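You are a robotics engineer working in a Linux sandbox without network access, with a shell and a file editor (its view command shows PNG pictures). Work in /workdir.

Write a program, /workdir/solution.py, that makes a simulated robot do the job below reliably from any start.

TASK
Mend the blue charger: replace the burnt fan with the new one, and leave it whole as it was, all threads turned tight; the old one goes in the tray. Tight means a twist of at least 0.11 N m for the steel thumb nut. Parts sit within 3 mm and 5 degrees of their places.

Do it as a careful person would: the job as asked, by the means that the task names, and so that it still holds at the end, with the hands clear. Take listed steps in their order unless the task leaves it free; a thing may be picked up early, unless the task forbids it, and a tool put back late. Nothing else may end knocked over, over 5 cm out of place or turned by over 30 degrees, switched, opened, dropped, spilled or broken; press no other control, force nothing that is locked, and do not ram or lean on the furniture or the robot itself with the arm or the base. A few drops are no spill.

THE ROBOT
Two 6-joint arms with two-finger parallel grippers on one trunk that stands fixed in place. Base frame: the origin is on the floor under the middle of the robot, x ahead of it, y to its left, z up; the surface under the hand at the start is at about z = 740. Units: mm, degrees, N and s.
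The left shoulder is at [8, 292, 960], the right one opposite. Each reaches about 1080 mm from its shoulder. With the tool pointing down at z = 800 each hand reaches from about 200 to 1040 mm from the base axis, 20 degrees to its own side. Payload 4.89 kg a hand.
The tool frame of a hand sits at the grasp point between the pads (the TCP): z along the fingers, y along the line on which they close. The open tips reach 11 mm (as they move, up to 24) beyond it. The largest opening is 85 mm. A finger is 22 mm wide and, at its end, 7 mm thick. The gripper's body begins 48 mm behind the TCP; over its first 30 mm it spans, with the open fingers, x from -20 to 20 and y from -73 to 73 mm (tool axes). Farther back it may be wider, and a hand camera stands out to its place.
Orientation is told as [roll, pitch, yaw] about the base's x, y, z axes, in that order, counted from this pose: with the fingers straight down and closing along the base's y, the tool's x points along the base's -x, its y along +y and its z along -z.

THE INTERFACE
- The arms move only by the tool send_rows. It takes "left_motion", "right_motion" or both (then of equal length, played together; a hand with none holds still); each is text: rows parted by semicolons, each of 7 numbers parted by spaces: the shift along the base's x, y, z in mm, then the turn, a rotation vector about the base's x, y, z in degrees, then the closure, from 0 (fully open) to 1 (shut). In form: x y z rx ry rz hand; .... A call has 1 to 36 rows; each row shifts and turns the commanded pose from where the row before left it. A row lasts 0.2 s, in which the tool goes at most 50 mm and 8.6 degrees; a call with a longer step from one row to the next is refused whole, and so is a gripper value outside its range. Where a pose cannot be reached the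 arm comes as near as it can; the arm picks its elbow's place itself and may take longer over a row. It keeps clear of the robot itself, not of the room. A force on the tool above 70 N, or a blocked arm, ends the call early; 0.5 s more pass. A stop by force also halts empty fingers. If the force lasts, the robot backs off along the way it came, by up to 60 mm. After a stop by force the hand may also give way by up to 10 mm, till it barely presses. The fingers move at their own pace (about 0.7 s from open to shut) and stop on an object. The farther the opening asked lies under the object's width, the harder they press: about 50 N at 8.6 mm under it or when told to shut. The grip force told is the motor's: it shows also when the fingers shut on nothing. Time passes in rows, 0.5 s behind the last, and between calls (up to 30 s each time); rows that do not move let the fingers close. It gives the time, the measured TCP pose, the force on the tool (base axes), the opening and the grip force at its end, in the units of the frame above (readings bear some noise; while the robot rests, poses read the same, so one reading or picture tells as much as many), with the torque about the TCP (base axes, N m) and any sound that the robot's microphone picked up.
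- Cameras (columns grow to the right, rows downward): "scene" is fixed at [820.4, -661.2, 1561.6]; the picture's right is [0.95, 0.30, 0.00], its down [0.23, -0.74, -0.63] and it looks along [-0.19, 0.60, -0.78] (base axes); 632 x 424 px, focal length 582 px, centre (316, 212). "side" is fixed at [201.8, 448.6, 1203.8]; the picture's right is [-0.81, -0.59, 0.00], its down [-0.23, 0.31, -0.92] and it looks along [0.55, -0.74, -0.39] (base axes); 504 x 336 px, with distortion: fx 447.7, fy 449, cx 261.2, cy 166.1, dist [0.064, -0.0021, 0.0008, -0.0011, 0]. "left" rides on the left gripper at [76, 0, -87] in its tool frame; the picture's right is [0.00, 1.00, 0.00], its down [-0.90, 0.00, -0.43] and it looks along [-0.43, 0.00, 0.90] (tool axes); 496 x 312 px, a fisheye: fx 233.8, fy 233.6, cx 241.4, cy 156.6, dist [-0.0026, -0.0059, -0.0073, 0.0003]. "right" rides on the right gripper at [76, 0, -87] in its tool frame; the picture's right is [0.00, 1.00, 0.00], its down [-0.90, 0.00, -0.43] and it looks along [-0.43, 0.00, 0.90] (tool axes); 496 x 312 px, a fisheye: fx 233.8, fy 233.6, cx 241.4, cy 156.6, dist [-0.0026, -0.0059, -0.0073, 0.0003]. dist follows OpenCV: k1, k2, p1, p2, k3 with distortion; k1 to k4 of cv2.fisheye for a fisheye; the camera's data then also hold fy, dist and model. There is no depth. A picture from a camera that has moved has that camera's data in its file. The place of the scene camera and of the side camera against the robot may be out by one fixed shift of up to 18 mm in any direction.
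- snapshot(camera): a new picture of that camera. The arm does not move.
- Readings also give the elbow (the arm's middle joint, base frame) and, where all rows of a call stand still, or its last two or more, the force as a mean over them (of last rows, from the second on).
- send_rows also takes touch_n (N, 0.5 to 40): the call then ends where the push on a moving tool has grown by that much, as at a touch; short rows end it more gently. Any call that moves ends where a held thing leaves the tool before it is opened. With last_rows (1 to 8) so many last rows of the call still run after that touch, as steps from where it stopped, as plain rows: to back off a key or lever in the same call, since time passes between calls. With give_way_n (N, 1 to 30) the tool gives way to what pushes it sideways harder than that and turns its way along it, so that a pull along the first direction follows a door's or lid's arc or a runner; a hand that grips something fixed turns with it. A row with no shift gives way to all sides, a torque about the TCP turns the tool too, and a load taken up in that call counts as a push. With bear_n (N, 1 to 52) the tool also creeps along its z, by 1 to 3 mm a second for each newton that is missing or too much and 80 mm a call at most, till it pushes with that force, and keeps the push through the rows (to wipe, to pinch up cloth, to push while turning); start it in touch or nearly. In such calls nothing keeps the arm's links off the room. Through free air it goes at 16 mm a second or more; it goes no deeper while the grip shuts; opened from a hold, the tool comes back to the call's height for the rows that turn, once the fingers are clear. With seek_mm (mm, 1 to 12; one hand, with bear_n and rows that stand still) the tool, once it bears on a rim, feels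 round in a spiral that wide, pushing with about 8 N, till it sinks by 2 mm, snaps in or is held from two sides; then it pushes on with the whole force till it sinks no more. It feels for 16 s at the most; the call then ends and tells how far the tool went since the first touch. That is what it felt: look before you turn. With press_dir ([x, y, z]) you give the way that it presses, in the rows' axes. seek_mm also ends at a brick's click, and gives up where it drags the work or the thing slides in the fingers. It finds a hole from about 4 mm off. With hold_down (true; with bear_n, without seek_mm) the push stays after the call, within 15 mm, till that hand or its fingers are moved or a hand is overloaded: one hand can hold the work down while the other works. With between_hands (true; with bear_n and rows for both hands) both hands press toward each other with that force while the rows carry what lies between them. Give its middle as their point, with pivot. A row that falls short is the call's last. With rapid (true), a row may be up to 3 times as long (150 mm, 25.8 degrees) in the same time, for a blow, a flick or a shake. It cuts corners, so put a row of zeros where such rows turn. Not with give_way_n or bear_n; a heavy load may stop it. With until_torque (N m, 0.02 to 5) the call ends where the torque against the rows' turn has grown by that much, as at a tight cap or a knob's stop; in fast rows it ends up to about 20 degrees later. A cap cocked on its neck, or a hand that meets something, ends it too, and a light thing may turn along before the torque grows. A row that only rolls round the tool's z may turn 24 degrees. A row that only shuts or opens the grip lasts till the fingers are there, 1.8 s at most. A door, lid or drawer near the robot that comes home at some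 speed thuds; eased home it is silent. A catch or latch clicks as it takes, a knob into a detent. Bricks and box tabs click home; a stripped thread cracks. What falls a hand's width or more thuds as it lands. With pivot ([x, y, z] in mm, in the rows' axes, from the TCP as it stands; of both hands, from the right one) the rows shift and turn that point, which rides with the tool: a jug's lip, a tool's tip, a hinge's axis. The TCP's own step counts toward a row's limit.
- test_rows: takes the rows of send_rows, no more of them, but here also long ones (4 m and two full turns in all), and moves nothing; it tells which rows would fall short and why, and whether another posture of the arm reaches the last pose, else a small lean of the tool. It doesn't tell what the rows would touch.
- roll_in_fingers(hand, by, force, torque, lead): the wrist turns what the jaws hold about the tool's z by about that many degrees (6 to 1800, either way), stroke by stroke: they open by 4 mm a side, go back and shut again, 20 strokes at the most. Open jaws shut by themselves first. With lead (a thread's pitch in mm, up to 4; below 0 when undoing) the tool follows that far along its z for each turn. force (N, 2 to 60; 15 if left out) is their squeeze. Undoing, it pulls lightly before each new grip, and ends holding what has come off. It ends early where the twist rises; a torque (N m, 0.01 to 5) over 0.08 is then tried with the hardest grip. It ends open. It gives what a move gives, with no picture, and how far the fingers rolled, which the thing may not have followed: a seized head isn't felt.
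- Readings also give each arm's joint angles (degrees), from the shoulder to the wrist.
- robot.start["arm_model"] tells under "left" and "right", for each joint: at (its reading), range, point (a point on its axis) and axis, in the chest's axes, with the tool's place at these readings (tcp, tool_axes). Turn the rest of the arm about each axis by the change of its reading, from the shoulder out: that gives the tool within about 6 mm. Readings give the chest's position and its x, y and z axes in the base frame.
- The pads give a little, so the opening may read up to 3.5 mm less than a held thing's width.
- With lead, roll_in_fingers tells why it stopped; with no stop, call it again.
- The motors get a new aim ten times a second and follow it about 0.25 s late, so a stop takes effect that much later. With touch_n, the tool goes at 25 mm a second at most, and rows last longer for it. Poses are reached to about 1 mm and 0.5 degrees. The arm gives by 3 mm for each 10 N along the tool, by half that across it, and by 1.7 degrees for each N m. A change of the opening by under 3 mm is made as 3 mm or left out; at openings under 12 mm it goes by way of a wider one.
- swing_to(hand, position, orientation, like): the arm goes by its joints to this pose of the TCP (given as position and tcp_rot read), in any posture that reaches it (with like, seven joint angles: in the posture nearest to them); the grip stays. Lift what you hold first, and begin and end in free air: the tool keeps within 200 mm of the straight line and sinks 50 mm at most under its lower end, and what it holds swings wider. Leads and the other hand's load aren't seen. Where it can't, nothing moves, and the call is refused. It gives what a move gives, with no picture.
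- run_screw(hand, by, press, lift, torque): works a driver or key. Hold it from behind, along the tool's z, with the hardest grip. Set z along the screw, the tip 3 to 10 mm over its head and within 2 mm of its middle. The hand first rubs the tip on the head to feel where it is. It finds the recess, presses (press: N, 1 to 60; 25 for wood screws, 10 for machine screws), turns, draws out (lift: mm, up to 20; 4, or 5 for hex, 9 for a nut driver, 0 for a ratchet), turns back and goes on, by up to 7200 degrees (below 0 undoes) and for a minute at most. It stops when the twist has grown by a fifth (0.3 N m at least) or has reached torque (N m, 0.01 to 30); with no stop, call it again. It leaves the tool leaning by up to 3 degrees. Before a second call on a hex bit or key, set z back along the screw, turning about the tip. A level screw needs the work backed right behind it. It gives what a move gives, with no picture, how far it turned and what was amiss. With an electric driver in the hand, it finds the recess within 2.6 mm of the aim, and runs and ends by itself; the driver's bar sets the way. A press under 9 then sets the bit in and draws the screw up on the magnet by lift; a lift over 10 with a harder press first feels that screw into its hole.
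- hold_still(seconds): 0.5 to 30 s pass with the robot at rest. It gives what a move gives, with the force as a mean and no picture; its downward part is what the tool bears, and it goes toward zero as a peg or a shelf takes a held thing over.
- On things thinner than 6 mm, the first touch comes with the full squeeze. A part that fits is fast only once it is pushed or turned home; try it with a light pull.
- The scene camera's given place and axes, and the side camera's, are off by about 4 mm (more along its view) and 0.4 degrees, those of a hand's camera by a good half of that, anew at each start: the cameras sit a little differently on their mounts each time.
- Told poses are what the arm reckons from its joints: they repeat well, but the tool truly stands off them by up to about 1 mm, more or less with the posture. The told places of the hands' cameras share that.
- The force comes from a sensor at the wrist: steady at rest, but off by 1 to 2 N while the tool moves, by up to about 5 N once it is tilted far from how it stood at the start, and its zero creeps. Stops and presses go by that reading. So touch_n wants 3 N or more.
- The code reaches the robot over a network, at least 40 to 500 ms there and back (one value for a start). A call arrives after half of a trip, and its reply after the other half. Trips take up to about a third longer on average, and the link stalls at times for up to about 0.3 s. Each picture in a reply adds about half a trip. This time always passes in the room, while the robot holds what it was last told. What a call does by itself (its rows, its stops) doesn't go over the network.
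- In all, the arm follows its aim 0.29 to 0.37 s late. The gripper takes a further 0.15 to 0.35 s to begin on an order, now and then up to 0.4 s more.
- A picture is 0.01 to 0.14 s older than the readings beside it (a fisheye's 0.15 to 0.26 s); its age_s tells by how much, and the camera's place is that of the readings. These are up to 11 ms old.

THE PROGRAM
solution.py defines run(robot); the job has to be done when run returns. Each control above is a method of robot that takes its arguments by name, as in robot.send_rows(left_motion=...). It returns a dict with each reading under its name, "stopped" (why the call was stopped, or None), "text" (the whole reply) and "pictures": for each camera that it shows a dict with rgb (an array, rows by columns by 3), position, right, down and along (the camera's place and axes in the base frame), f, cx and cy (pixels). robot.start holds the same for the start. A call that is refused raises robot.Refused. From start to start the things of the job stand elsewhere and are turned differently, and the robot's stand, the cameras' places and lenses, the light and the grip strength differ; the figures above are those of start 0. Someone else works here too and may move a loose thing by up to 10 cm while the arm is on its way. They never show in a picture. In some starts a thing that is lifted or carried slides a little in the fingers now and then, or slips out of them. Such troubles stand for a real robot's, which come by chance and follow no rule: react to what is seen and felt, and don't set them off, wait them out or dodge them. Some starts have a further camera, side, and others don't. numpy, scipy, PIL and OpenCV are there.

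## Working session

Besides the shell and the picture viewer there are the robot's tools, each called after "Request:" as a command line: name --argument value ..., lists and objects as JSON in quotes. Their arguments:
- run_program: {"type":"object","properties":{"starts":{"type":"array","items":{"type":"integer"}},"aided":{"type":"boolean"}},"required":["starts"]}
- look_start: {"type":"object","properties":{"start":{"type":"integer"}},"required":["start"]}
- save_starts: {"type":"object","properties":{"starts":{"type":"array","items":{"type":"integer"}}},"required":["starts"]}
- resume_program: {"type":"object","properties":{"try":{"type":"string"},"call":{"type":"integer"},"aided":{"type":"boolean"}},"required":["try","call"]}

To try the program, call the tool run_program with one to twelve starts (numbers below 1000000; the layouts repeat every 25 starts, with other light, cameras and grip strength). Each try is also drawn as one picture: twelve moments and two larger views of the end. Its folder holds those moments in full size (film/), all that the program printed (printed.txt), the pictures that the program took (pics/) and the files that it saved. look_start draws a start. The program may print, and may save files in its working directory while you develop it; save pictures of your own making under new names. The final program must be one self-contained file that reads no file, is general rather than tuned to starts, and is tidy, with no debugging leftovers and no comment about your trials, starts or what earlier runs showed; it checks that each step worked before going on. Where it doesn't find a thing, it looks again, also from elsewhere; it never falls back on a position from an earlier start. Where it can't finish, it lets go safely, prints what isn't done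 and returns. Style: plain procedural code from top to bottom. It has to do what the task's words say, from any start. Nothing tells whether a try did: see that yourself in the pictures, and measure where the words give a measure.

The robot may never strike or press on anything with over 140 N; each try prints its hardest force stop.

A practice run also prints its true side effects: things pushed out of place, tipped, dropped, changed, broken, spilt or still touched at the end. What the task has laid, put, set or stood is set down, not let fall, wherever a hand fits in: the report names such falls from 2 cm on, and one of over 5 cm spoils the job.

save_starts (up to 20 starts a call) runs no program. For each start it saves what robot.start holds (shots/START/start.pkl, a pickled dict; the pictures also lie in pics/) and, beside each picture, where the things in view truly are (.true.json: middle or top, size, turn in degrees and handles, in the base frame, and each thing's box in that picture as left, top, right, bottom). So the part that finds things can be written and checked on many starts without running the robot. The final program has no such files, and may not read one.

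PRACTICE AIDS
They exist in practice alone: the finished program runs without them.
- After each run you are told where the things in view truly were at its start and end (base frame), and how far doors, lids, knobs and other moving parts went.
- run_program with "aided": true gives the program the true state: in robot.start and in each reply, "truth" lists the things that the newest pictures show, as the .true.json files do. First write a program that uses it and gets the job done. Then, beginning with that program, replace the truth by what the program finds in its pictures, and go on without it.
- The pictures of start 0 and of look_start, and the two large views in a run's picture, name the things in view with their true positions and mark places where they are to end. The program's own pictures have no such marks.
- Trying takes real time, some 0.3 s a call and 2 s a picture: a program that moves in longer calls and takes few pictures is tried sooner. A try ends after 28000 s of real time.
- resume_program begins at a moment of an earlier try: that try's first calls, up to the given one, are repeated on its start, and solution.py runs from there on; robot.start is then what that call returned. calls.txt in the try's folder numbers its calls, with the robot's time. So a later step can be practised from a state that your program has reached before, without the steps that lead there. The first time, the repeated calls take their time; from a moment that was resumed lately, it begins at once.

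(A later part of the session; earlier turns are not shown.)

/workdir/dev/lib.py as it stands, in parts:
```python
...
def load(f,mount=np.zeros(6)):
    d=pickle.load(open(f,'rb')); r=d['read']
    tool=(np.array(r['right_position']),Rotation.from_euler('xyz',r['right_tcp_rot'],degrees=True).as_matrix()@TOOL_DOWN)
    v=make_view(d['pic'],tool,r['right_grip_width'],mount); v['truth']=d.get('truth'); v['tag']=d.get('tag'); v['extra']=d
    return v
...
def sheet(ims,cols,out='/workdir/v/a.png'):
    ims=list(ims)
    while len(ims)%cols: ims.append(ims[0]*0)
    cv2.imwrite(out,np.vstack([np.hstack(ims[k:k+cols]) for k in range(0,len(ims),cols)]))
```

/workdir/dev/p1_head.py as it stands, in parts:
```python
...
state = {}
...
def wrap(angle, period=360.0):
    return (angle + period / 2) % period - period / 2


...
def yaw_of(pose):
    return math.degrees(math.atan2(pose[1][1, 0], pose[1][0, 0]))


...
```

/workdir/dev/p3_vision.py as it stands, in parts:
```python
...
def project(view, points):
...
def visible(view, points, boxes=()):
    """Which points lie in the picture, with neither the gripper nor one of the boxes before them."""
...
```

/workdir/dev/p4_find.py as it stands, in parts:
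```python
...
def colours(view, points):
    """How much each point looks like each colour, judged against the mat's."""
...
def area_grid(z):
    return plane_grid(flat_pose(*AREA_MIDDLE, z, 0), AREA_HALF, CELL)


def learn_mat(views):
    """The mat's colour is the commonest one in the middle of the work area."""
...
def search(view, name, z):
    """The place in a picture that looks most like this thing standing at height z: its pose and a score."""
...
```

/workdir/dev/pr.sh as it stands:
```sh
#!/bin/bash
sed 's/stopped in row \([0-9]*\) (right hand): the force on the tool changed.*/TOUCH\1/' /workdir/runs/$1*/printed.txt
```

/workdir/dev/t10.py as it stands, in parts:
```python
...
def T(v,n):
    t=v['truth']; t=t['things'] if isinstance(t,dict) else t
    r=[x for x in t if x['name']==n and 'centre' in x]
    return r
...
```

```bash
cd /workdir/dev && cat e7.py e8.py e9.py e10.py c1.py; ls ../runs/010_start25 ../runs/011_start0 ../runs/012_start0 ../runs/013_start0 ../runs/014_start0; ls ../shots 2>/dev/null | head -40
```

```text
def held(robot, name, guess):
    v = look(robot, 'held'); H = state['hand']
    p, q, n = fit_edges(v, LOOSE_MODELS[name], compose(H, guess), [2, 2, 1, 1, 1, 2])
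    g = relative(H, p); print('held', name, g[0], turn_of(about_z(-yaw_of(g)) @ g[1]), round(yaw_of(g), 2), round(q, 2), n)
    return g

def charger(robot, C, top, yaw, hold=None):
    d = math.cos(math.radians(yaw - yaw_of(C)))
    eye = place(C, [-25 - 15 * d, 0, 0])
    travel(robot, flat_pose(*(eye + about_z(yaw) @ [76, 0, 0])[:2], 915, yaw))
    v = look(robot, 'charger')
    boxes = [(compose(state['hand'], hold), (-31, -31, 0), (40, 31, 25))] if hold else []
    P, q, n = fit_edges(v, np.vstack([LABEL, STACK_MODELS[top]]), C, [3, 3, 0, 0, 0, 2], boxes)
    print('charger', P[0], round(yaw_of(P), 2), round(q, 2), n)
    return P

def inv(p): return relative(p, (np.zeros(3), np.eye(3)))

def run(robot):
    begin(robot, 0)
    state['mount'] = np.array([-0.68, 2.41, 2.52, -0.32, 0.17, -0.02])
    C = flat_pose(620.9, -145.3, 798, -85.7)
    move_z(robot, 900)
    g = held(robot, 'new fan', flat_pose(0, 0, -27.2, 180))
    g = flat_pose(*g[0], yaw_of(g))
    tests = [((1.0, 0, 0), 'touch', dict(touch_n=12)), ((0, 1.0, 0), 'bear', dict(bear_n=8, give_way_n=2)), ((0, 0, 1.5), 'bear', dict(bear_n=8, give_way_n=2)),
             ((1.2, 1.2, 0), 'bear', dict(bear_n=8, give_way_n=2)), ((-1.5, 1.5, 0), 'seek', dict(bear_n=8, seek_mm=3)), ((0, 0, 0), 'touch', dict(touch_n=3))]
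    for (dx, dy, da), kind, opt in tests:
        C = charger(robot, C, None, 94, g)
        goal = compose(compose(C, flat_pose(dx, dy, 54, da)), inv(g))
        travel(robot, goal); line_up(robot, goal); print('--', dx, dy, da, opt, 'miss', goal[0] - state['hand'][0])
        z0 = goal[0][2]
        s = move_z(robot, z0 - 12, step=1.5, touch_n=3); brief('  first')
        if s:
            if kind == 'touch':
                move_z(robot, z0 - 14, step=1, **opt)
            else:
                send(robot, [np.zeros(6)] * (8 if kind == 'bear' else 2), **opt); state['aim'] = state['hand']
            brief('  then'); tr(['new fan', 'blue charger'])
            print(state['reply']['text'].split('\n')[0][:300] if kind == 'seek' else '')
        if (dx, dy, da) != (0, 0, 0):
            move_z(robot, z0 + 5, step=4, touch_n=15); brief('  out')
            g = held(robot, 'new fan', g); g = flat_pose(*g[0], yaw_of(g))
    move_z(robot, z0 - 56, step=2, touch_n=3); brief('plug'); tr(['new fan'])
    for f in (6, 6, 6, 6):
        move_z(robot, state['hand'][0][2] - 5, step=0.5, touch_n=f); brief('push'); tr(['new fan'])
    move_z(robot, state['hand'][0][2] + 2, step=0.5, touch_n=22); brief('ease')
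    move_z(robot, state['hand'][0][2] + 3, step=0.5, touch_n=4); brief('pull'); tr(['new fan'])
    send(robot, [np.zeros(6)] * 8, bear_n=15); brief('bear'); tr(['new fan']); state['aim'] = state['hand']
    set_fingers(robot, 72); brief('open')
    move_z(robot, 900)
    C = charger(robot, C, 'new fan', -86); tr(['new fan', 'blue charger'])

def held(robot, name, guess):
    v = look(robot, 'held'); H = state['hand']
    p, q, n = fit_edges(v, LOOSE_MODELS[name], compose(H, guess), [2, 2, 1, 1, 1, 2])
    g = relative(H, p); print('held', name, g[0], turn_of(about_z(-yaw_of(g)) @ g[1]), round(yaw_of(g), 2), round(q, 2), n)
    return g

def charger(robot, C, top, yaw, hold=None):
    d = math.cos(math.radians(yaw - yaw_of(C)))
    eye = place(C, [-25 - 15 * d, 0, 0])
    travel(robot, flat_pose(*(eye + about_z(yaw) @ [76, 0, 0])[:2], 915, yaw))
    v = look(robot, 'charger')
    boxes = [(compose(state['hand'], hold), (-31, -31, 0), (40, 31, 25))] if hold else []
    P, q, n = fit_edges(v, np.vstack([LABEL, STACK_MODELS[top]]), C, [3, 3, 0, 0, 0, 2], boxes)
    print('charger', P[0], round(yaw_of(P), 2), round(q, 2), n)
    return P

def inv(p): return relative(p, (np.zeros(3), np.eye(3)))


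def pick(robot, name, P, yaw, depth, opening):
    travel(robot, flat_pose(*P[0][:2], 860, yaw)); set_fingers(robot, opening)
    for z in (860, 742 + HEIGHT[name] + 40):
        move(robot, flat_pose(*P[0][:2], z, yaw))
        v = look(robot, 'mat_' + name.replace(' ', ''))
        P, q, n = fit_edges(v, LOOSE_MODELS[name], P, [3, 3, 0, 0, 0, 0 if name == 'nut' else 3]); print(name, P[0], round(yaw_of(P), 2), round(q, 2), n)
    if name != 'nut': yaw += wrap(yaw_of(P) - yaw, 180)
    line_up(robot, flat_pose(*P[0][:2], z, yaw))
    move_z(robot, 742 + depth, step=4, touch_n=5); brief('at')
    g = relative(state['hand'], P)
    set_fingers(robot, 0); brief('shut')
    move_z(robot, 800)
    return g

def run(robot):
    begin(robot, 72)
    state['mount'] = np.array([-0.68, 2.41, 2.52, -0.32, 0.17, -0.02])
    C = flat_pose(620.9, -145.3, 798, -85.7)
    send(robot, [[0, 0, 35, 0, 0, 0]] * 2 + [np.zeros(6)]); brief('up 70'); print(state['reply']['text'][-300:])
    state['aim'] = state['hand']
    top = 'new fan'
    for name, P in (('filter', flat_pose(750, -200, 742, -86)), ('guard', flat_pose(751, -300, 742, -86))):
        g = pick(robot, name, P, -86, 21.5, 72)
        g = held(robot, name, g); g = flat_pose(*g[0], yaw_of(g))
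        C = charger(robot, C, top, -86, g)
        g = held(robot, name, g); g = flat_pose(*g[0], yaw_of(g))
        goal = compose(compose(C, flat_pose(0, 0, 54, 0)), inv(g))
        travel(robot, goal); line_up(robot, goal)
        move_z(robot, SEAT_Z[name] - g[0][2] - 2, step=2, touch_n=4); brief('down'); tr(['white dust filter', 'grey finger guard'])
        set_fingers(robot, 72); move_z(robot, 900); top = name
    for P, stud in ((flat_pose(602, -320, 742, 0), STUDS[0]), (flat_pose(650, -321, 742, 0), STUDS[1])):
        g = pick(robot, 'nut', P, -86, 25.5, 30)
        g = held(robot, 'nut', g)
        C = charger(robot, C, top, -86)
        g = held(robot, 'nut', g); g = flat_pose(*g[0], 0)
        goal = compose(compose(C, flat_pose(*stud[:2], 54, 0)), inv(g))
        travel(robot, goal); line_up(robot, goal)
        move_z(robot, 841 - g[0][2], step=1, touch_n=3); brief('down'); tr(['steel thumb nut'])
        print('nut bottom', state['hand'][0][2] + g[0][2])
        break

def tq():
    r = state['reply']; return '%.3f F%s z%.1f yaw%.1f w%.1f/%.0f %s %s' % (r['right_ft_torque'][2], r['right_force'], r['right_position'][2], r['right_tcp_rot'][2], r['right_grip_width'], r['right_finger_force'], (r['stopped'] or '')[:110], r.get('sound', ''))

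def roll(robot, angle, per_row, rise=0.0, **opt):
    n = math.ceil(abs(angle) / per_row); w0 = state['wrist']
    s = send(robot, [np.r_[0, 0, rise, 0, 0, angle] / n] * n + [np.zeros(6)] * 1, **opt)
    return s, w0 - state['wrist']

def run(robot):
    begin(robot, 0)
    X = state['hand'][0].copy()
    move_z(robot, X[2] - 1); print('press', tq())
    total = 0
    s, a = roll(robot, state['wrist'] - 165, 22, -0.2, until_torque=0.06); total += a; print('first', a, tq())
    for k in range(9):
        set_fingers(robot, 25); print(' open', tq())
        roll(robot, state['wrist'] + 165, 23.5)
        line_up(robot, flat_pose(X[0], X[1], 866.5 + max(0, 4.5 + total / 360 * 0.8), yaw_of(state['hand'])))
        set_fingers(robot, 12); print(' shut', tq())
        s, a = roll(robot, state['wrist'] - 165, 20 if total > -1500 else 10, -0.8, until_torque=0.06); total += a; print('stroke', k, round(a), round(total), tq()); tr(['steel thumb nut'])
        if s: break
    send(robot, [np.zeros(6)] * 5); print('rest', tq())
    set_fingers(robot, 25); send(robot, [np.zeros(6)] * 5); print('zero', tq())
    roll(robot, state['wrist'] + 100, 23.5); send(robot, [np.zeros(6)] * 5); print('zero', tq())
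    set_fingers(robot, 0); send(robot, [np.zeros(6)] * 5); print('shut', tq())
    for k in range(30):
        send(robot, [[0, 0, 0, 0, 0, -3]] + [np.zeros(6)] * 4); print(k, tq(), thing('steel thumb nut', state['reply']['truth'])[0]['yaw'], thing('blue charger', state['reply']['truth'])[0]['yaw'])
        if abs(state['reply']['right_ft_torque'][2]) > 0.7: break
    set_fingers(robot, 25); send(robot, [np.zeros(6)] * 5); print('zero', tq())
    move_z(robot, 900)

def tq():
    r = state['reply']; return '%.3f F%s z%.1f yaw%.1f w%.1f/%.0f %s %s' % (r['right_ft_torque'][2], r['right_force'], r['right_position'][2], r['right_tcp_rot'][2], r['right_grip_width'], r['right_finger_force'], (r['stopped'] or '')[:110], r.get('sound', ''))

def roll(robot, angle, per_row, rise=0.0, **opt):
    n = math.ceil(abs(angle) / per_row); w0 = state['wrist']
    s = send(robot, [np.r_[0, 0, rise, 0, 0, angle] / n] * n + [np.zeros(6)] * 1, **opt)
    return s, w0 - state['wrist']


def ny(): return thing('steel thumb nut', state['reply']['truth'])[0]['yaw'], thing('blue charger', state['reply']['truth'])[0]['yaw']

def run(robot):
    begin(robot, 25)
    print(tq())
    for t in (0.06, 0.08, 0.1, 0.12, 0.14, 0.17, 0.2, 0.25, 0.3):
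        roll(robot, state['wrist'] + 100, 23.5)
        set_fingers(robot, 0); send(robot, [np.zeros(6)] * 2)
        s, a = roll(robot, -90, 3, 0, until_torque=t); print(t, round(a), ny(), tq())
        set_fingers(robot, 25)

def run(robot):
    begin(robot)
    park_left_arm(robot)
    known = {}
    def grab():
        for n in ('blue charger', 'new fan', 'tray'):
            if thing(n): known[n] = thing(n)[0]
    for k, x in enumerate((635, 835)):
        move(robot, flat_pose(x, -120, 1050, 0)); look(robot, 'out%d' % k); grab()
    c = known['blue charger']; C = flat_pose(*c['centre'][:2], 798, c['yaw'])
    for k, (dx, dy, z, a) in enumerate(((0, 0, 960, 0), (0, 0, 895, 0), (0, 0, 895, 90), (0, 0, 960, 90), (0, 0, 895, 180), (0, 0, 960, 180), (0, 0, 895, 270), (-40, 0, 885, 0))):
        g = flat_pose(*place(C, [dx, dy, 0])[:2], z, c['yaw'] + a)
        if abs(wrist_turn(g)[1]) > 165:
            g = flat_pose(*g[0], c['yaw'] + a - 32 * np.sign(-wrist_turn(g)[1]))
        travel(robot, g, 880); look(robot, 'ch%d' % k); grab()
    t = known['tray']
    travel(robot, flat_pose(*t['centre'][:2], 900, 0)); look(robot, 'tray'); grab()
    f = known['new fan']
    for k in range(3):
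        f = known['new fan']; F = flat_pose(*f['centre'][:2], 742, f['yaw']); F = (place(F, [-4.5, 0, 0]), F[1])
        yaw = f['yaw'] if abs(wrap(f['yaw'])) < 100 else f['yaw'] + 180
        travel(robot, flat_pose(*F[0][:2], 900, yaw)); look(robot, 'fan_hi'); grab()
        if known['new fan']['centre'] == f['centre']: break
    set_fingers(robot, 72)
    travel(robot, flat_pose(*F[0][:2], 815, yaw)); look(robot, 'fan_mid')
    s = move_z(robot, 769, step=5, touch_n=5); look(robot, 'fan_at'); brief('at')
    if s: 
        move_z(robot, 830); return
    set_fingers(robot, 0); brief('shut')
    move_z(robot, 830); look(robot, 'fan_held'); brief('held')
    move_z(robot, 780); move_z(robot, 762, step=1.5, touch_n=4); brief('down')
    set_fingers(robot, 72); move_z(robot, 830)
../runs/010_start25:
001_out0.pkl
002_out1.pkl
003_ch0.pkl
004_ch1.pkl
005_ch2.pkl
006_ch3.pkl
007_ch4.pkl
008_ch5.pkl
009_ch6.pkl
010_ch7.pkl
011_tray.pkl
012_fan_hi.pkl
013_fan_mid.pkl
014_fan_at.pkl
015_fan_held.pkl
calls.txt
film
film.png
pics
printed.txt
solution.py

../runs/011_start0:
001_held.pkl
002_charger.pkl
003_held.pkl
004_charger.pkl
005_held.pkl
006_charger.pkl
007_held.pkl
008_charger.pkl
009_held.pkl
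010_charger.pkl
011_held.pkl
012_charger.pkl
calls.txt
film
film.png
pics
printed.txt
solution.py

../runs/012_start0:
001_mat_filter.pkl
002_mat_filter.pkl
003_held.pkl
004_charger.pkl
005_held.pkl
006_mat_guard.pkl
007_mat_guard.pkl
008_held.pkl
009_charger.pkl
010_held.pkl
011_mat_nut.pkl
012_mat_nut.pkl
013_held.pkl
014_charger.pkl
015_held.pkl
calls.txt
film
film.png
pics
printed.txt
solution.py

../runs/013_start0:
calls.txt
film
film.png
printed.txt
solution.py

../runs/014_start0:
calls.txt
film
film.png
printed.txt
solution.py
0
1
10
11
12
13
14
15
16
17
18
19
2
20
21
22
23
24
3
4
5
6
7
8
9
```

View /workdir/start0/pics/000_scene.png

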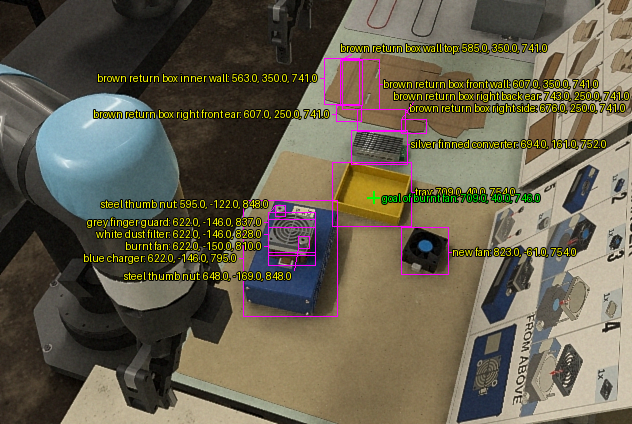

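```bash
cd /workdir/dev && cat > t14.py <<'EOF'
from t10 import *
import time
NM={'charger':'blue charger','tray':'tray','new fan':'new fan'}
def truth(d,n):
    for f in sorted(glob.glob(d+'/*.pkl')):
        t=pickle.load(open(f,'rb'))['truth']
        r=T({'truth':t},n)
        if r: return r[0]
if __name__=='__main__':
  ims=[]
  for d in sorted(glob.glob('../runs/009*')+glob.glob('../runs/010*')):
    V=[load(f) for f in sorted(glob.glob(d+'/*_out?.pkl'))]
    learn_mat(V); state['things']={}
    s='%s %s'%(d[-2:],state['mat'])
    for n in NM:
        tr=truth(d,NM[n]); s+=' | '
        for v in V:
            p,sc=search(v,n,798 if n=='charger' else 742)
            s+=' %.2f(%3.0f,%3.0f)'%(sc,np.linalg.norm(p[0][:2]-tr['centre'][:2]),wrap(yaw_of(p)-tr['yaw'],90 if n=='new fan' else 180)) if p else ' none'
    print(s,flush=True)
    G=area_grid(742); b=0
    for v in V: b=np.maximum(b,colours(v,G)['mat']*visible(v,G))
    ims.append((b*255).astype(np.uint8))
  sheet(ims,4)
EOF
time python3 t14.py
```

```text
26 [ 4.76 -0.28  0.05] |  0.45(  5,  2) 0.20(304,  7) |  0.54(  3,  2) 0.38( 34,-86) |  0.54(  4,  1) 0.12(206, 37)
27 [ 4.74 -0.39  0.04] |  0.50(  5,  2) 0.24(332,-18) |  0.49( 10, -2) 0.50( 11,  2) |  0.56( 11,  3) 0.71(  6, -3)
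28 [ 4.81 -0.18  0.06] |  0.33( 35, 23) 0.41(  2, -2) |  0.41( 10,  2) 0.51(  3, -2) |  0.57( 10, -4) 0.72(  7,  2)
29 [ 4.94 -0.44  0.08] |  0.31( 28, -2) 0.49(  2, -2) |  0.48(  4,  2) 0.60(  0, -2) |  0.62(  3, -2) 0.61(  5, -2)
25 [ 5.1  -0.32  0.07] |  0.52(  5,  1) 0.19(342, -9) |  0.59(  5, -2) 0.51(  8, -2) |  0.55(  6, -2) 0.65(  1, -2)
30 [ 5.03 -0.25  0.06] |  0.30( 56, 48) 0.46(  2, -2) |  0.45( 15,-90) 0.49(  8, -2) |  0.65(  4,  0) 0.52(  9,  0)
31 [ 4.86 -0.34  0.08] |  0.41(  6, -1) 0.29(  2, -1) |  0.39( 18, 86) 0.52(  0, -2) |  0.39(  9,  4) 0.64(  2,  4)
32 [ 4.73 -0.31  0.06] |  0.53(  2,  2) 0.16(257,  2) |  0.59(  3,  2) 0.38( 36,-86) |  0.49(  5, -1) 0.62(  4, -1)
34 [ 5.01 -0.45  0.06] |  0.33( 29,  3) 0.44(  6, -2) |  0.63(  2, -2) 0.09( 75,-34) |  0.50(  5, -3) 0.06(299, 39)
35 [ 4.85 -0.41  0.04] |  0.38( 11,  2) 0.49(  1,  2) |  0.50(  3, -2) 0.46( 11,-90) |  0.59(  1, -4) 0.06(227, 32)
36 [ 5.22 -0.39  0.06] |  0.33( 62, 68) 0.49(  2, -2) |  0.27( 46, 18) 0.49(  4, -2) |  0.42( 10,  8) 0.57(  5,  2)
40 [ 4.99 -0.39  0.05] |  0.36( 64, 83) 0.46(  5, -2) |  0.42( 18,-90) 0.50(  8,  2) |  0.59(  5,  0) 0.64(  4,  0)
42 [ 4.87 -0.34  0.09] |  0.24( 33,-24) 0.43(  6,  1) |  0.76(  2, -1) 0.44(  9,  3) |  0.59(  7,  2) 0.06(443,  2)
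43 [ 5.2  -0.29  0.06] |  0.30( 12, -3) 0.51(  4,  2) |  0.49(  7, -2) 0.66(  4, -2) |  0.20(274, 10) 0.55( 10,  4)
47 [ 4.66 -0.4   0.06] |  0.42(  7, -1) 0.23(272,  9) |  0.61(  1,  1) 0.28( 68,-67) |  0.54(  9,  3) 0.63(  4, -3)
49 [ 5.1  -0.24  0.05] |  0.41(  8, -1) 0.31( 10,  4) |  0.51(  3, -1) 0.73(  1, -1) |  0.64(  3,  3) 0.02(217,  3)
real	1m42.446s
user	1m40.887s
sys	0m1.888s
```

View /workdir/v/a.png

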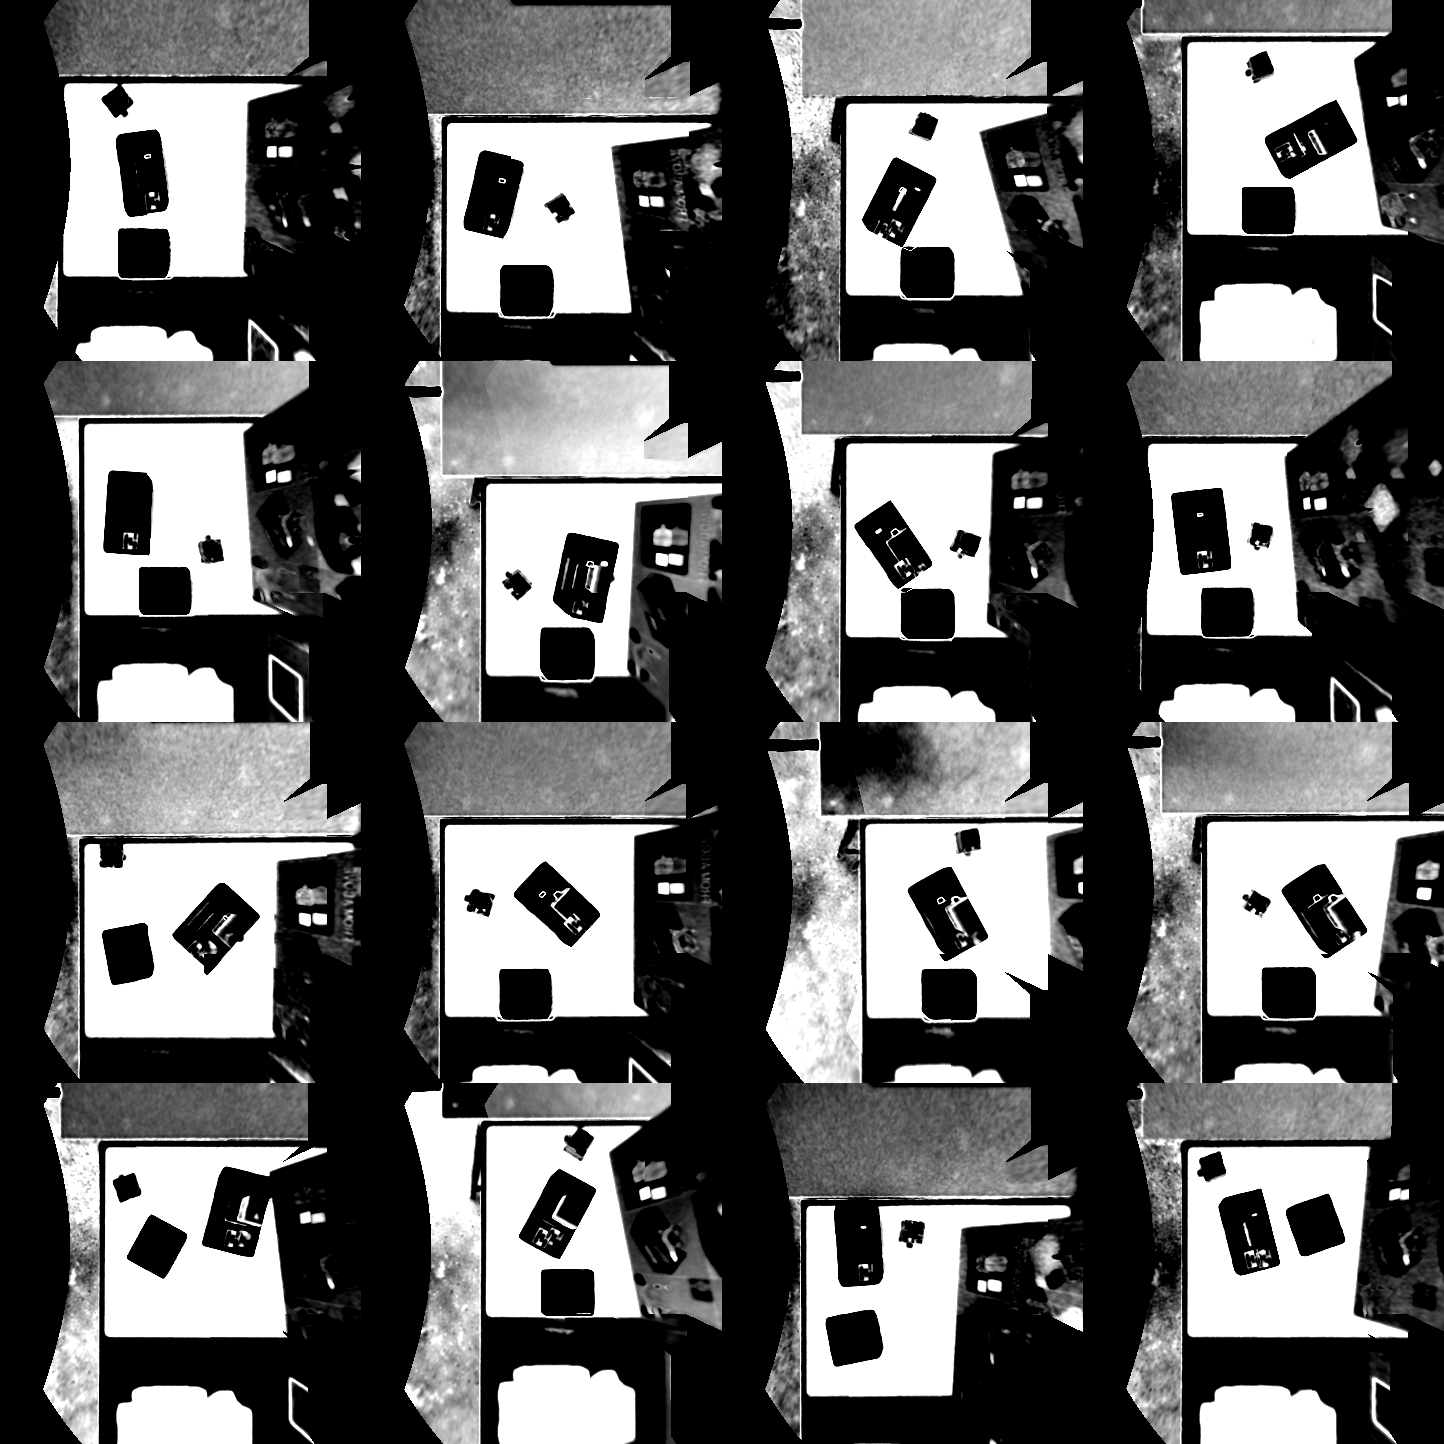

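```bash
cd /workdir/dev && cat > t15.py <<'EOF'
from t10 import *
st=pickle.load(open('../shots/5/start.pkl','rb'))
am=st['arm_model']['right']
print({k:(v if k!='x' else 0) for k,v in am.items()} if isinstance(am,dict) else am)
print([k for k in st])
def crop(v,c,h=45,sc=4):
    u=project(v,np.array(c,float)); im=cv2.getRectSubPix(v['rgb'],(2*h,2*h),tuple(map(float,u)))
    return cv2.resize((255*(np.clip(im[...,::-1],0,255)/255)**0.75).astype(np.uint8),(360,360),interpolation=cv2.INTER_CUBIC)
ims=[]
for d in ['25','31','36','47']:
    v=load(glob.glob('../runs/010_start%s/*fan_hi.pkl'%d)[0]); ims.append(crop(v,T(v,'new fan')[0]['centre'],55))
for f,c,h in (('001_mat_filter',(750,-200,750),70),('006_mat_guard',(751,-300,750),70),('011_mat_nut',(602,-320,750),30),('012_mat_nut',(602,-320,750),30)):
    ims.append(crop(load('../runs/012_start0/%s.pkl'%f),c,h))
for f,h in (('003_held',90),('008_held',90),('013_held',30),('015_held',30)):
    v=load('../runs/012_start0/%s.pkl'%f); ims.append(crop(v,v['tool'][0]-[0,0,14],h))
sheet(ims,4)
EOF
python3 t15.py; ./pr.sh 014; ./pr.sh 013 | cut -c1-170 | head -60
```

```text
{'at': [7.28, 23.28, 0.0, 81.22, 104.48, 90.01, 7.28], 'range': [[-170.0, 170.0], [-95.0, 112.0], [0.0, 0.0], [2.0, 164.0], [-66.0, 273.0], [-170.0, 170.0], [-175.0, 175.0]], 'point': [[60.0, -420.0, 0.0], [42.5, -283.1, 0.0], [42.5, -283.1, 0.0], [225.7, -391.8, 390.4], [602.2, -343.7, 292.3], [586.1, -217.7, 292.3], [685.3, -205.1, 192.2]], 'axis': [[0.0, 0.0, 1.0], [-0.1266, 0.9919, 0.0], [0.0, 0.0, 0.0], [-0.1266, 0.9919, 0.0], [0.1266, -0.9919, 0.0], [-0.9919, -0.1266, 0.0003], [-0.0003, -0.0002, -1.0]], 'slides': [False, False, False, False, False, False, False], 'tcp': [685.2, -205.1, 50.2], 'tool_axes': [[-1.0, 0.0001, 0.0003], [0.0001, 1.0, -0.0002],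 [-0.0003, -0.0002, -1.0]]}
['stopped', 'text', 'clock', 'left_position', 'left_tcp_rot', 'left_force', 'left_ft_torque', 'left_grip_width', 'left_finger_force', 'left_joint angles', 'left_elbow', 'right_position', 'right_tcp_rot', 'right_force', 'right_ft_torque', 'right_grip_width', 'right_finger_force', 'right_joint angles', 'right_elbow', 'chest position', 'chest axes', 'pictures', 'arm_model']
-0.010 F[0.8, 0.2, -0.5] z866.5 yaw116.4 w24.7/0  
0.06 -6 (-67.0, -86.0) -0.020 F[0.5, 0.5, -0.7] z866.5 yaw110.8 w16.0/50 stopped in row 3 (right hand): the torque grew by the amount asked; the commanded pose is now the measured one 
0.08 -10 (-77.0, -86.0) -0.050 F[0.8, 0.2, -0.8] z866.5 yaw106.2 w16.0/50 stopped in row 5 (right hand): the torque grew by the amount asked; the commanded pose is now the measured one 
0.1 -6 (-82.0, -86.0) -0.050 F[1.5, 0.7, -0.2] z866.6 yaw110.8 w15.6/50 stopped in row 3 (right hand): the torque grew by the amount asked; the commanded pose is now the measured one 
0.12 -6 (-88.0, -86.0) -0.070 F[0.9, 0.4, -0.4] z866.6 yaw110.5 w15.6/50 stopped in row 3 (right hand): the torque grew by the amount asked; the commanded pose is now the measured one 
0.14 -11 (-92.0, -86.0) -0.080 F[0.6, 0.4, -0.9] z866.5 yaw106.0 w15.6/50 stopped in row 5 (right hand): the torque grew by the amount asked; the commanded pose is now the measured one 
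0.17 -28 (-106.0, -86.0) -0.090 F[0.1, 0.0, -0.2] z866.5 yaw88.4 w15.2/50 stopped in row 12 (right hand): the torque grew by the amount asked; the commanded pose is now the measured on 
0.2 -4 (-111.0, -86.0) -0.110 F[1.1, -0.1, -0.9] z866.5 yaw112.1 w15.6/50 stopped in row 3 (right hand): the torque grew by the amount asked; the commanded pose is now the measured one 
0.25 -16 (-123.0, -86.0) -0.180 F[0.3, -0.4, 0.0] z866.6 yaw101.0 w15.2/50 stopped in row 7 (right hand): the torque grew by the amount asked; the commanded pose is now the measured one 
0.3 -22 (-126.0, -86.0) -0.090 F[0.6, 0.3, -0.4] z866.5 yaw94.7 w15.6/50 stopped in row 9 (right hand): the torque grew by the amount asked; the commanded pose is now the measured one 
press -0.040 F[-3.8, -1.0, 2.7] z871.1 yaw-85.3 w15.6/50  
first -63.099999999999994 -0.010 F[1.4, -0.8, 1.7] z871.0 yaw-148.5 w15.6/50  
 open 0.010 F[1.1, 0.2, -0.2] z869.9 yaw-148.4 w25.1/0  
 shut 0.000 F[1.4, -2.5, -0.3] z871.2 yaw-178.3 w15.6/19  
stroke 0 -330 -393 -0.010 F[1.3, -3.3, -0.3] z870.5 yaw-148.3 w15.2/19  
     steel thumb nut [594.0, -123.0, 852.0] -103.0 0 [845.0, 859.0]
     steel thumb nut [650.0, -321.0, 749.0] 91.0 0 [742.0, 756.0]
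 open -0.010 F[0.7, -0.2, -0.1] z870.4 yaw-148.3 w24.7/0  
 shut -0.010 F[1.4, -2.7, -0.2] z870.3 yaw-178.1 w15.2/19  
stroke 1 -330 -723 0.010 F[0.5, -1.4, -0.7] z869.7 yaw-148.3 w15.6/19  
     steel thumb nut [594.0, -123.0, 851.0] -72.0 0 [844.0, 858.0]
     steel thumb nut [650.0, -321.0, 749.0] 91.0 0 [742.0, 756.0]
 open -0.010 F[0.4, 0.3, -0.8] z869.7 yaw-148.3 w24.7/0  
 shut -0.020 F[-1.9, -3.9, 0.0] z869.8 yaw-178.4 w15.6/20  
stroke 2 -330 -1053 -0.010 F[-1.2, -3.9, 0.5] z869.0 yaw-148.2 w15.6/19  
     steel thumb nut [594.0, -123.0, 851.0] -42.0 0 [844.0, 858.0]
     steel thumb nut [650.0, -321.0, 749.0] 91.0 0 [742.0, 756.0]
 open -0.010 F[1.0, 0.5, -0.1] z869.0 yaw-148.2 w24.7/0  
 shut 0.010 F[0.9, -2.9, -1.0] z869.3 yaw-178.7 w15.6/20  
stroke 3 -330 -1383 -0.010 F[1.0, -0.8, -0.4] z868.4 yaw-148.3 w15.6/18  
     steel thumb nut [594.0, -123.0, 850.0] -11.0 0 [843.0, 857.0]
     steel thumb nut [650.0, -321.0, 749.0] 91.0 0 [742.0, 756.0]
 open 0.000 F[0.5, 0.1, -0.3] z868.4 yaw-148.2 w24.7/0  
 shut -0.010 F[1.0, -3.1, -0.5] z867.9 yaw-178.5 w15.6/19  
stroke 4 -330 -1713 0.000 F[0.8, -3.4, -0.1] z867.0 yaw-148.4 w15.6/19  
     steel thumb nut [594.0, -123.0, 849.0] 19.0 0 [842.0, 856.0]
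     steel thumb nut [650.0, -321.0, 749.0] 91.0 0 [742.0, 756.0]
 open -0.010 F[0.8, -0.2, 0.0] z867.2 yaw-148.4 w24.7/0  
 shut 0.010 F[1.5, -2.8, -0.3] z867.7 yaw-178.1 w15.6/19  
stroke 5 -330 -2043 0.000 F[1.8, -2.6, 0.1] z867.2 yaw-148.6 w15.6/19  
     steel thumb nut [594.0, -123.0, 849.0] 48.0 0 [842.0, 856.0]
     steel thumb nut [650.0, -321.0, 749.0] 91.0 0 [742.0, 756.0]
 open 0.000 F[0.9, 0.1, -0.7] z866.9 yaw-148.3 w24.7/0  
 shut 0.010 F[1.1, -2.9, 1.7] z866.8 yaw-177.8 w15.6/19  
stroke 6 -109 -2152 -0.040 F[0.8, 0.4, -0.5] z866.5 yaw73.1 w15.6/19 stopped in row 12 (right hand): the torque grew by the amount asked; the commanded pose is now the me
     steel thumb nut [594.0, -123.0, 848.0] -60.0 0 [841.0, 855.0]
     steel thumb nut [650.0, -321.0, 749.0] 91.0 0 [742.0, 756.0]
rest 0.000 F[0.9, 0.3, -0.7] z866.5 yaw73.2 w15.6/19  
zero -0.010 F[0.7, 0.6, -0.6] z866.5 yaw73.2 w24.7/0  
zero -0.010 F[0.8, 0.2, -0.5] z866.4 yaw116.4 w24.7/0  
shut -0.010 F[1.2, 0.3, -0.4] z866.4 yaw116.4 w16.0/50  
0 0.010 F[0.8, 0.4, -0.5] z866.4 yaw113.6 w16.0/50   -63.0 -86.0
1 0.010 F[0.7, 0.8, -0.9] z866.4 yaw110.5 w16.0/50   -66.0 -86.0
2 -0.010 F[1.2, 0.3, -0.4] z866.4 yaw107.8 w16.0/51   -69.0 -86.0
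3 0.020 F[0.7, 0.3, -0.6] z866.4 yaw104.5 w16.0/50   -72.0 -86.0
4 0.020 F[0.9, -0.2, -0.3] z866.4 yaw101.7 w16.0/50   -75.0 -86.0
5 0.040 F[0.5, 0.3, -0.5] z866.4 yaw98.6 w16.0/49   -78.0 -86.0
6 0.030 F[1.4, 0.4, -0.4] z866.4 yaw95.5 w16.0/50   -81.0 -86.0
7 0.040 F[1.0, 0.7, -0.4] z866.4 yaw92.8 w16.0/50   -84.0 -86.0
8 0.030 F[0.5, 0.4, -0.1] z866.4 yaw89.7 w16.0/49   -87.0 -86.0
9 0.050 F[0.2, 0.3, -0.2] z866.4 yaw86.6 w16.0/49   -90.0 -86.0
10 0.030 F[0.5, 0.7, 0.0] z866.4 yaw83.5 w16.0/50   -93.0 -86.0
11 0.040 F[0.8, 0.2, -0.7] z866.4 yaw80.5 w16.0/49   -96.0 -86.0
12 0.040 F[1.3, 0.9, -0.5] z866.4 yaw77.6 w15.6/50   -96.0 -86.0
13 0.000 F[1.8, 1.0, -0.7] z866.4 yaw74.6 w15.6/50   -97.0 -86.0
14 0.030 F[-0.3, 0.6, -0.1] z866.4 yaw71.5 w15.6/50   -97.0 -86.0
15 0.020 F[1.7, 0.2, -0.6] z866.4 yaw68.6 w15.6/50   -98.0 -86.0
16 0.050 F[0.8, 0.6, -0.4] z866.4 yaw65.4 w15.2/50   -101.0 -86.0
17 0.080 F[-0.3, 0.6, -0.1] z866.4 yaw62.7 w15.2/49   -103.0 -86.0
18 0.070 F[0.9, 1.0, -0.3] z866.4 yaw59.7 w15.2/50   -106.0 -86.0
```

View /workdir/v/a.png

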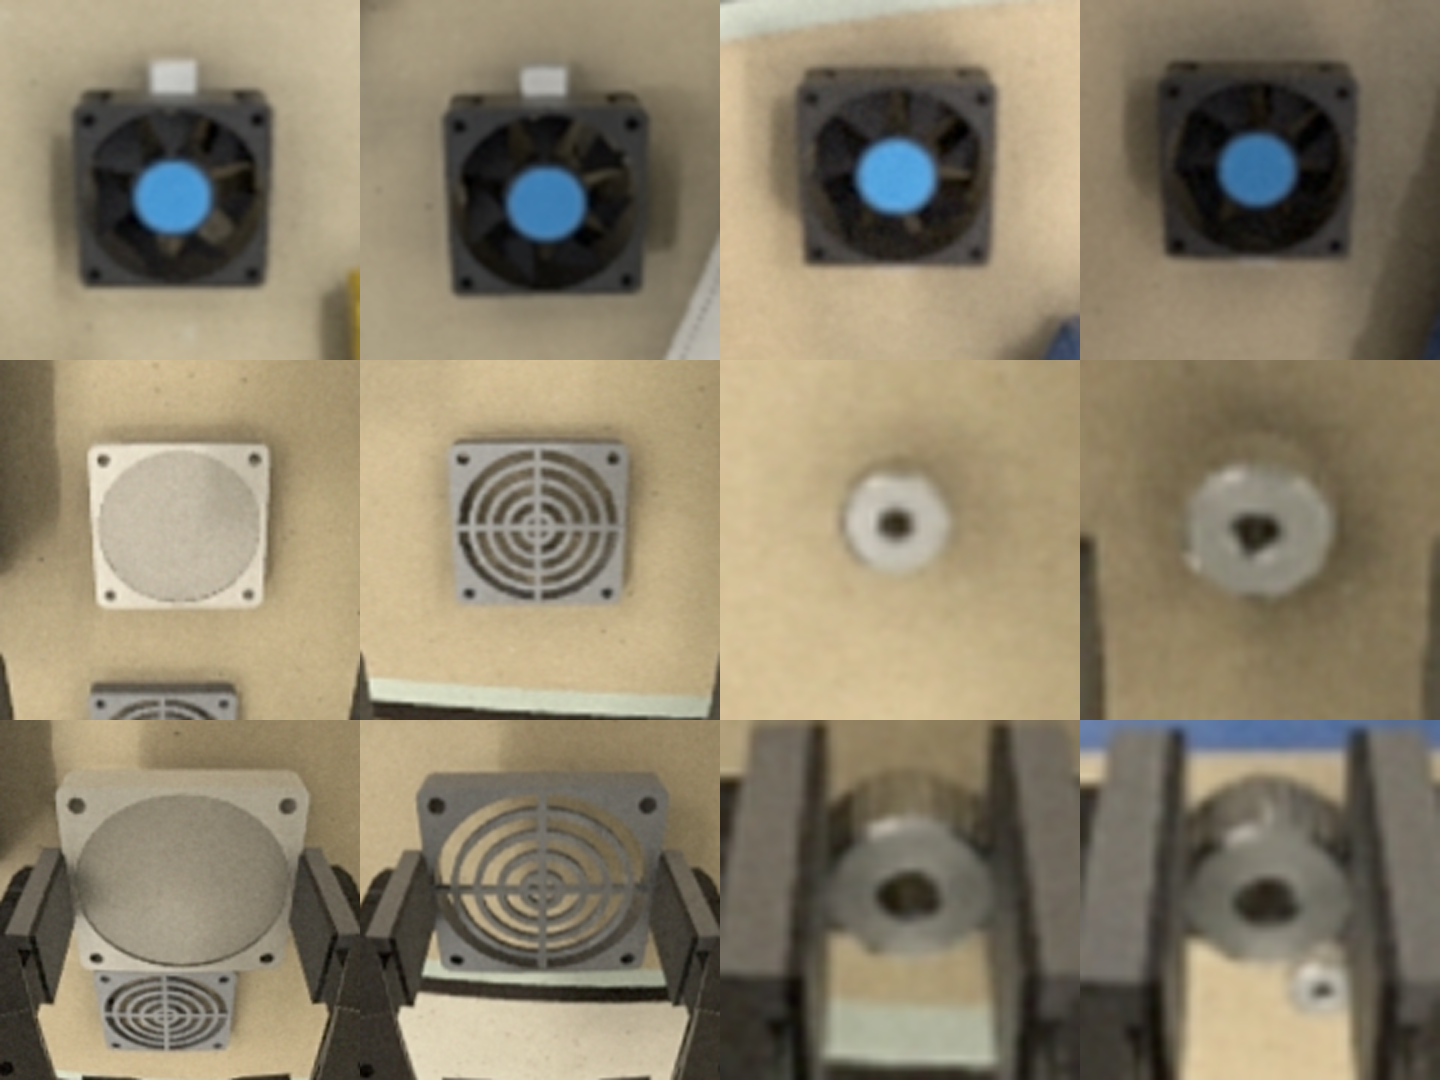

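```bash
cd /workdir/dev && ./pr.sh 013 | cut -c1-170 | tail -13; cat ../runs/014_start0/calls.txt | tail -3; python3 - <<'EOF'
import json,glob
t=json.load(open(glob.glob('/workdir/shots/5/pics/*scene*.true.json')[0]))
t=t['things'] if isinstance(t,dict) else t
for x in t: print({k:v for k,v in x.items() if k not in ('box',)})
EOF
```

```text
18 0.070 F[0.9, 1.0, -0.3] z866.4 yaw59.7 w15.2/50   -106.0 -86.0
19 0.040 F[-0.2, 0.7, 1.1] z866.4 yaw56.6 w15.2/50   -108.0 -86.0
20 0.050 F[0.7, -0.1, -0.7] z866.4 yaw53.5 w15.2/50   -111.0 -86.0
21 0.070 F[1.7, -0.1, -0.3] z866.3 yaw50.7 w15.6/50   -113.0 -86.0
22 0.090 F[0.2, 0.4, 0.1] z866.3 yaw47.7 w15.6/50   -115.0 -86.0
23 0.060 F[0.8, 1.6, -1.2] z866.3 yaw44.7 w15.6/50   -118.0 -86.0
24 0.100 F[0.5, 0.7, -0.7] z866.3 yaw41.6 w15.6/50   -120.0 -86.0
25 0.090 F[-0.2, -0.9, 0.1] z866.3 yaw38.6 w15.6/50   -123.0 -86.0
26 0.040 F[1.2, -0.4, -0.2] z866.3 yaw35.7 w15.6/49   -125.0 -86.0
27 0.070 F[1.3, -0.8, -0.5] z866.3 yaw32.7 w15.6/50   -127.0 -86.0
28 0.080 F[0.8, 0.1, -0.1] z866.3 yaw29.8 w15.6/50   -127.0 -86.0
29 0.040 F[1.8, 0.1, -0.4] z866.3 yaw26.9 w16.0/50   -128.0 -86.0
zero -0.010 F[0.8, 0.2, -0.4] z866.3 yaw26.4 w25.1/0  
499 956.6 s send_rows
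500 960.1 s send_rows
501 961.5 s send_rows
{'name': 'blue charger', 'centre': [847.0, -6.0, 795.0], 'size': [176.0, 108.0, 108.0], 'yaw': -78.0, 'tilt': 0, 'foot_top_z': [742.0, 849.0]}
{'name': 'new fan', 'centre': [684.0, 21.0, 754.0], 'size': [69.0, 60.0, 25.0], 'yaw': -132.0, 'tilt': 0, 'foot_top_z': [742.0, 767.0]}
{'name': 'white dust filter', 'centre': [847.0, -6.0, 828.0], 'size': [60.0, 60.0, 10.0], 'yaw': -78.0, 'tilt': 0, 'foot_top_z': [823.0, 833.0]}
{'name': 'grey finger guard', 'centre': [847.0, -6.0, 837.0], 'size': [60.0, 60.0, 9.0], 'yaw': -78.0, 'tilt': 0, 'foot_top_z': [833.0, 842.0]}
{'name': 'steel thumb nut', 'centre': [817.0, 13.0, 848.0], 'size': [16.0, 16.0, 14.0], 'yaw': -78.0, 'tilt': 0, 'foot_top_z': [841.0, 855.0]}
{'name': 'steel thumb nut', 'centre': [877.0, -25.0, 848.0], 'size': [16.0, 16.0, 14.0], 'yaw': -78.0, 'tilt': 0, 'foot_top_z': [841.0, 855.0]}
{'name': 'burnt fan', 'centre': [848.0, -11.0, 810.0], 'size': [69.0, 60.0, 25.0], 'yaw': -78.0, 'tilt': 0, 'foot_top_z': [798.0, 823.0]}
{'name': 'tray', 'top': [810.0, 190.0, 746.0], 'size': [94.0, 110.0], 'yaw': -90.0}
{'name': 'brown return box right front ear', 'centre': [707.0, 400.0, 741.0], 'handles': [[689.0, 404.0, 741.0]], 'moves': 'turns', 'axis': [0.0, 1.0, 0.0], 'pivot': [730.0, 399.0, 741.0], 'now': -0.0, 'shut_open': [90.0, 0.0]}
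{'name': 'silver finned converter', 'centre': [794.0, 310.0, 752.0], 'size': [102.0, 50.0, 24.0], 'yaw': 3.0, 'tilt': 0, 'foot_top_z': [740.0, 764.0]}
{'name': 'tray', 'centre': [810.0, 190.0, 754.0], 'size': [104.0, 120.0, 24.0], 'yaw': -90.0, 'tilt': 0, 'foot_top_z': [742.0, 766.0]}
{'name': 'brown return box right side', 'centre': [776.0, 399.0, 741.0], 'moves': 'turns', 'axis': [-1.0, 0.0, 0.0], 'pivot': [776.0, 419.0, 741.0], 'now': 0.0, 'shut_open': [90.0, 0.0]}
{'name': 'brown return box inner wall', 'centre': [663.0, 500.0, 741.0], 'handles': [[653.0, 500.0, 741.0]], 'moves': 'turns', 'axis': [0.0, 1.0, 0.0], 'pivot': [682.0, 500.0, 741.0], 'now': 0.0, 'shut_open': [90.0, 0.0]}
{'name': 'brown return box wall top', 'centre': [685.0, 500.0, 741.0], 'moves': 'turns', 'axis': [0.0, 1.0, 0.0], 'pivot': [689.0, 500.0, 741.0], 'now': -0.0, 'shut_open': [90.0, 0.0]}
{'name': 'brown return box front wall', 'centre': [708.0, 500.0, 741.0], 'moves': 'turns', 'axis': [0.0, 1.0, 0.0], 'pivot': [727.0, 500.0, 741.0], 'now': -0.0, 'shut_open': [90.0, 0.0]}
{'name': 'brown return box right back ear', 'centre': [843.0, 400.0, 741.0], 'handles': [[859.0, 404.0, 741.0]], 'moves': 'turns', 'axis': [0.0, -1.0, 0.0], 'pivot': [822.0, 399.0, 741.0], 'now': 0.0, 'shut_open': [90.0, 0.0]}
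```

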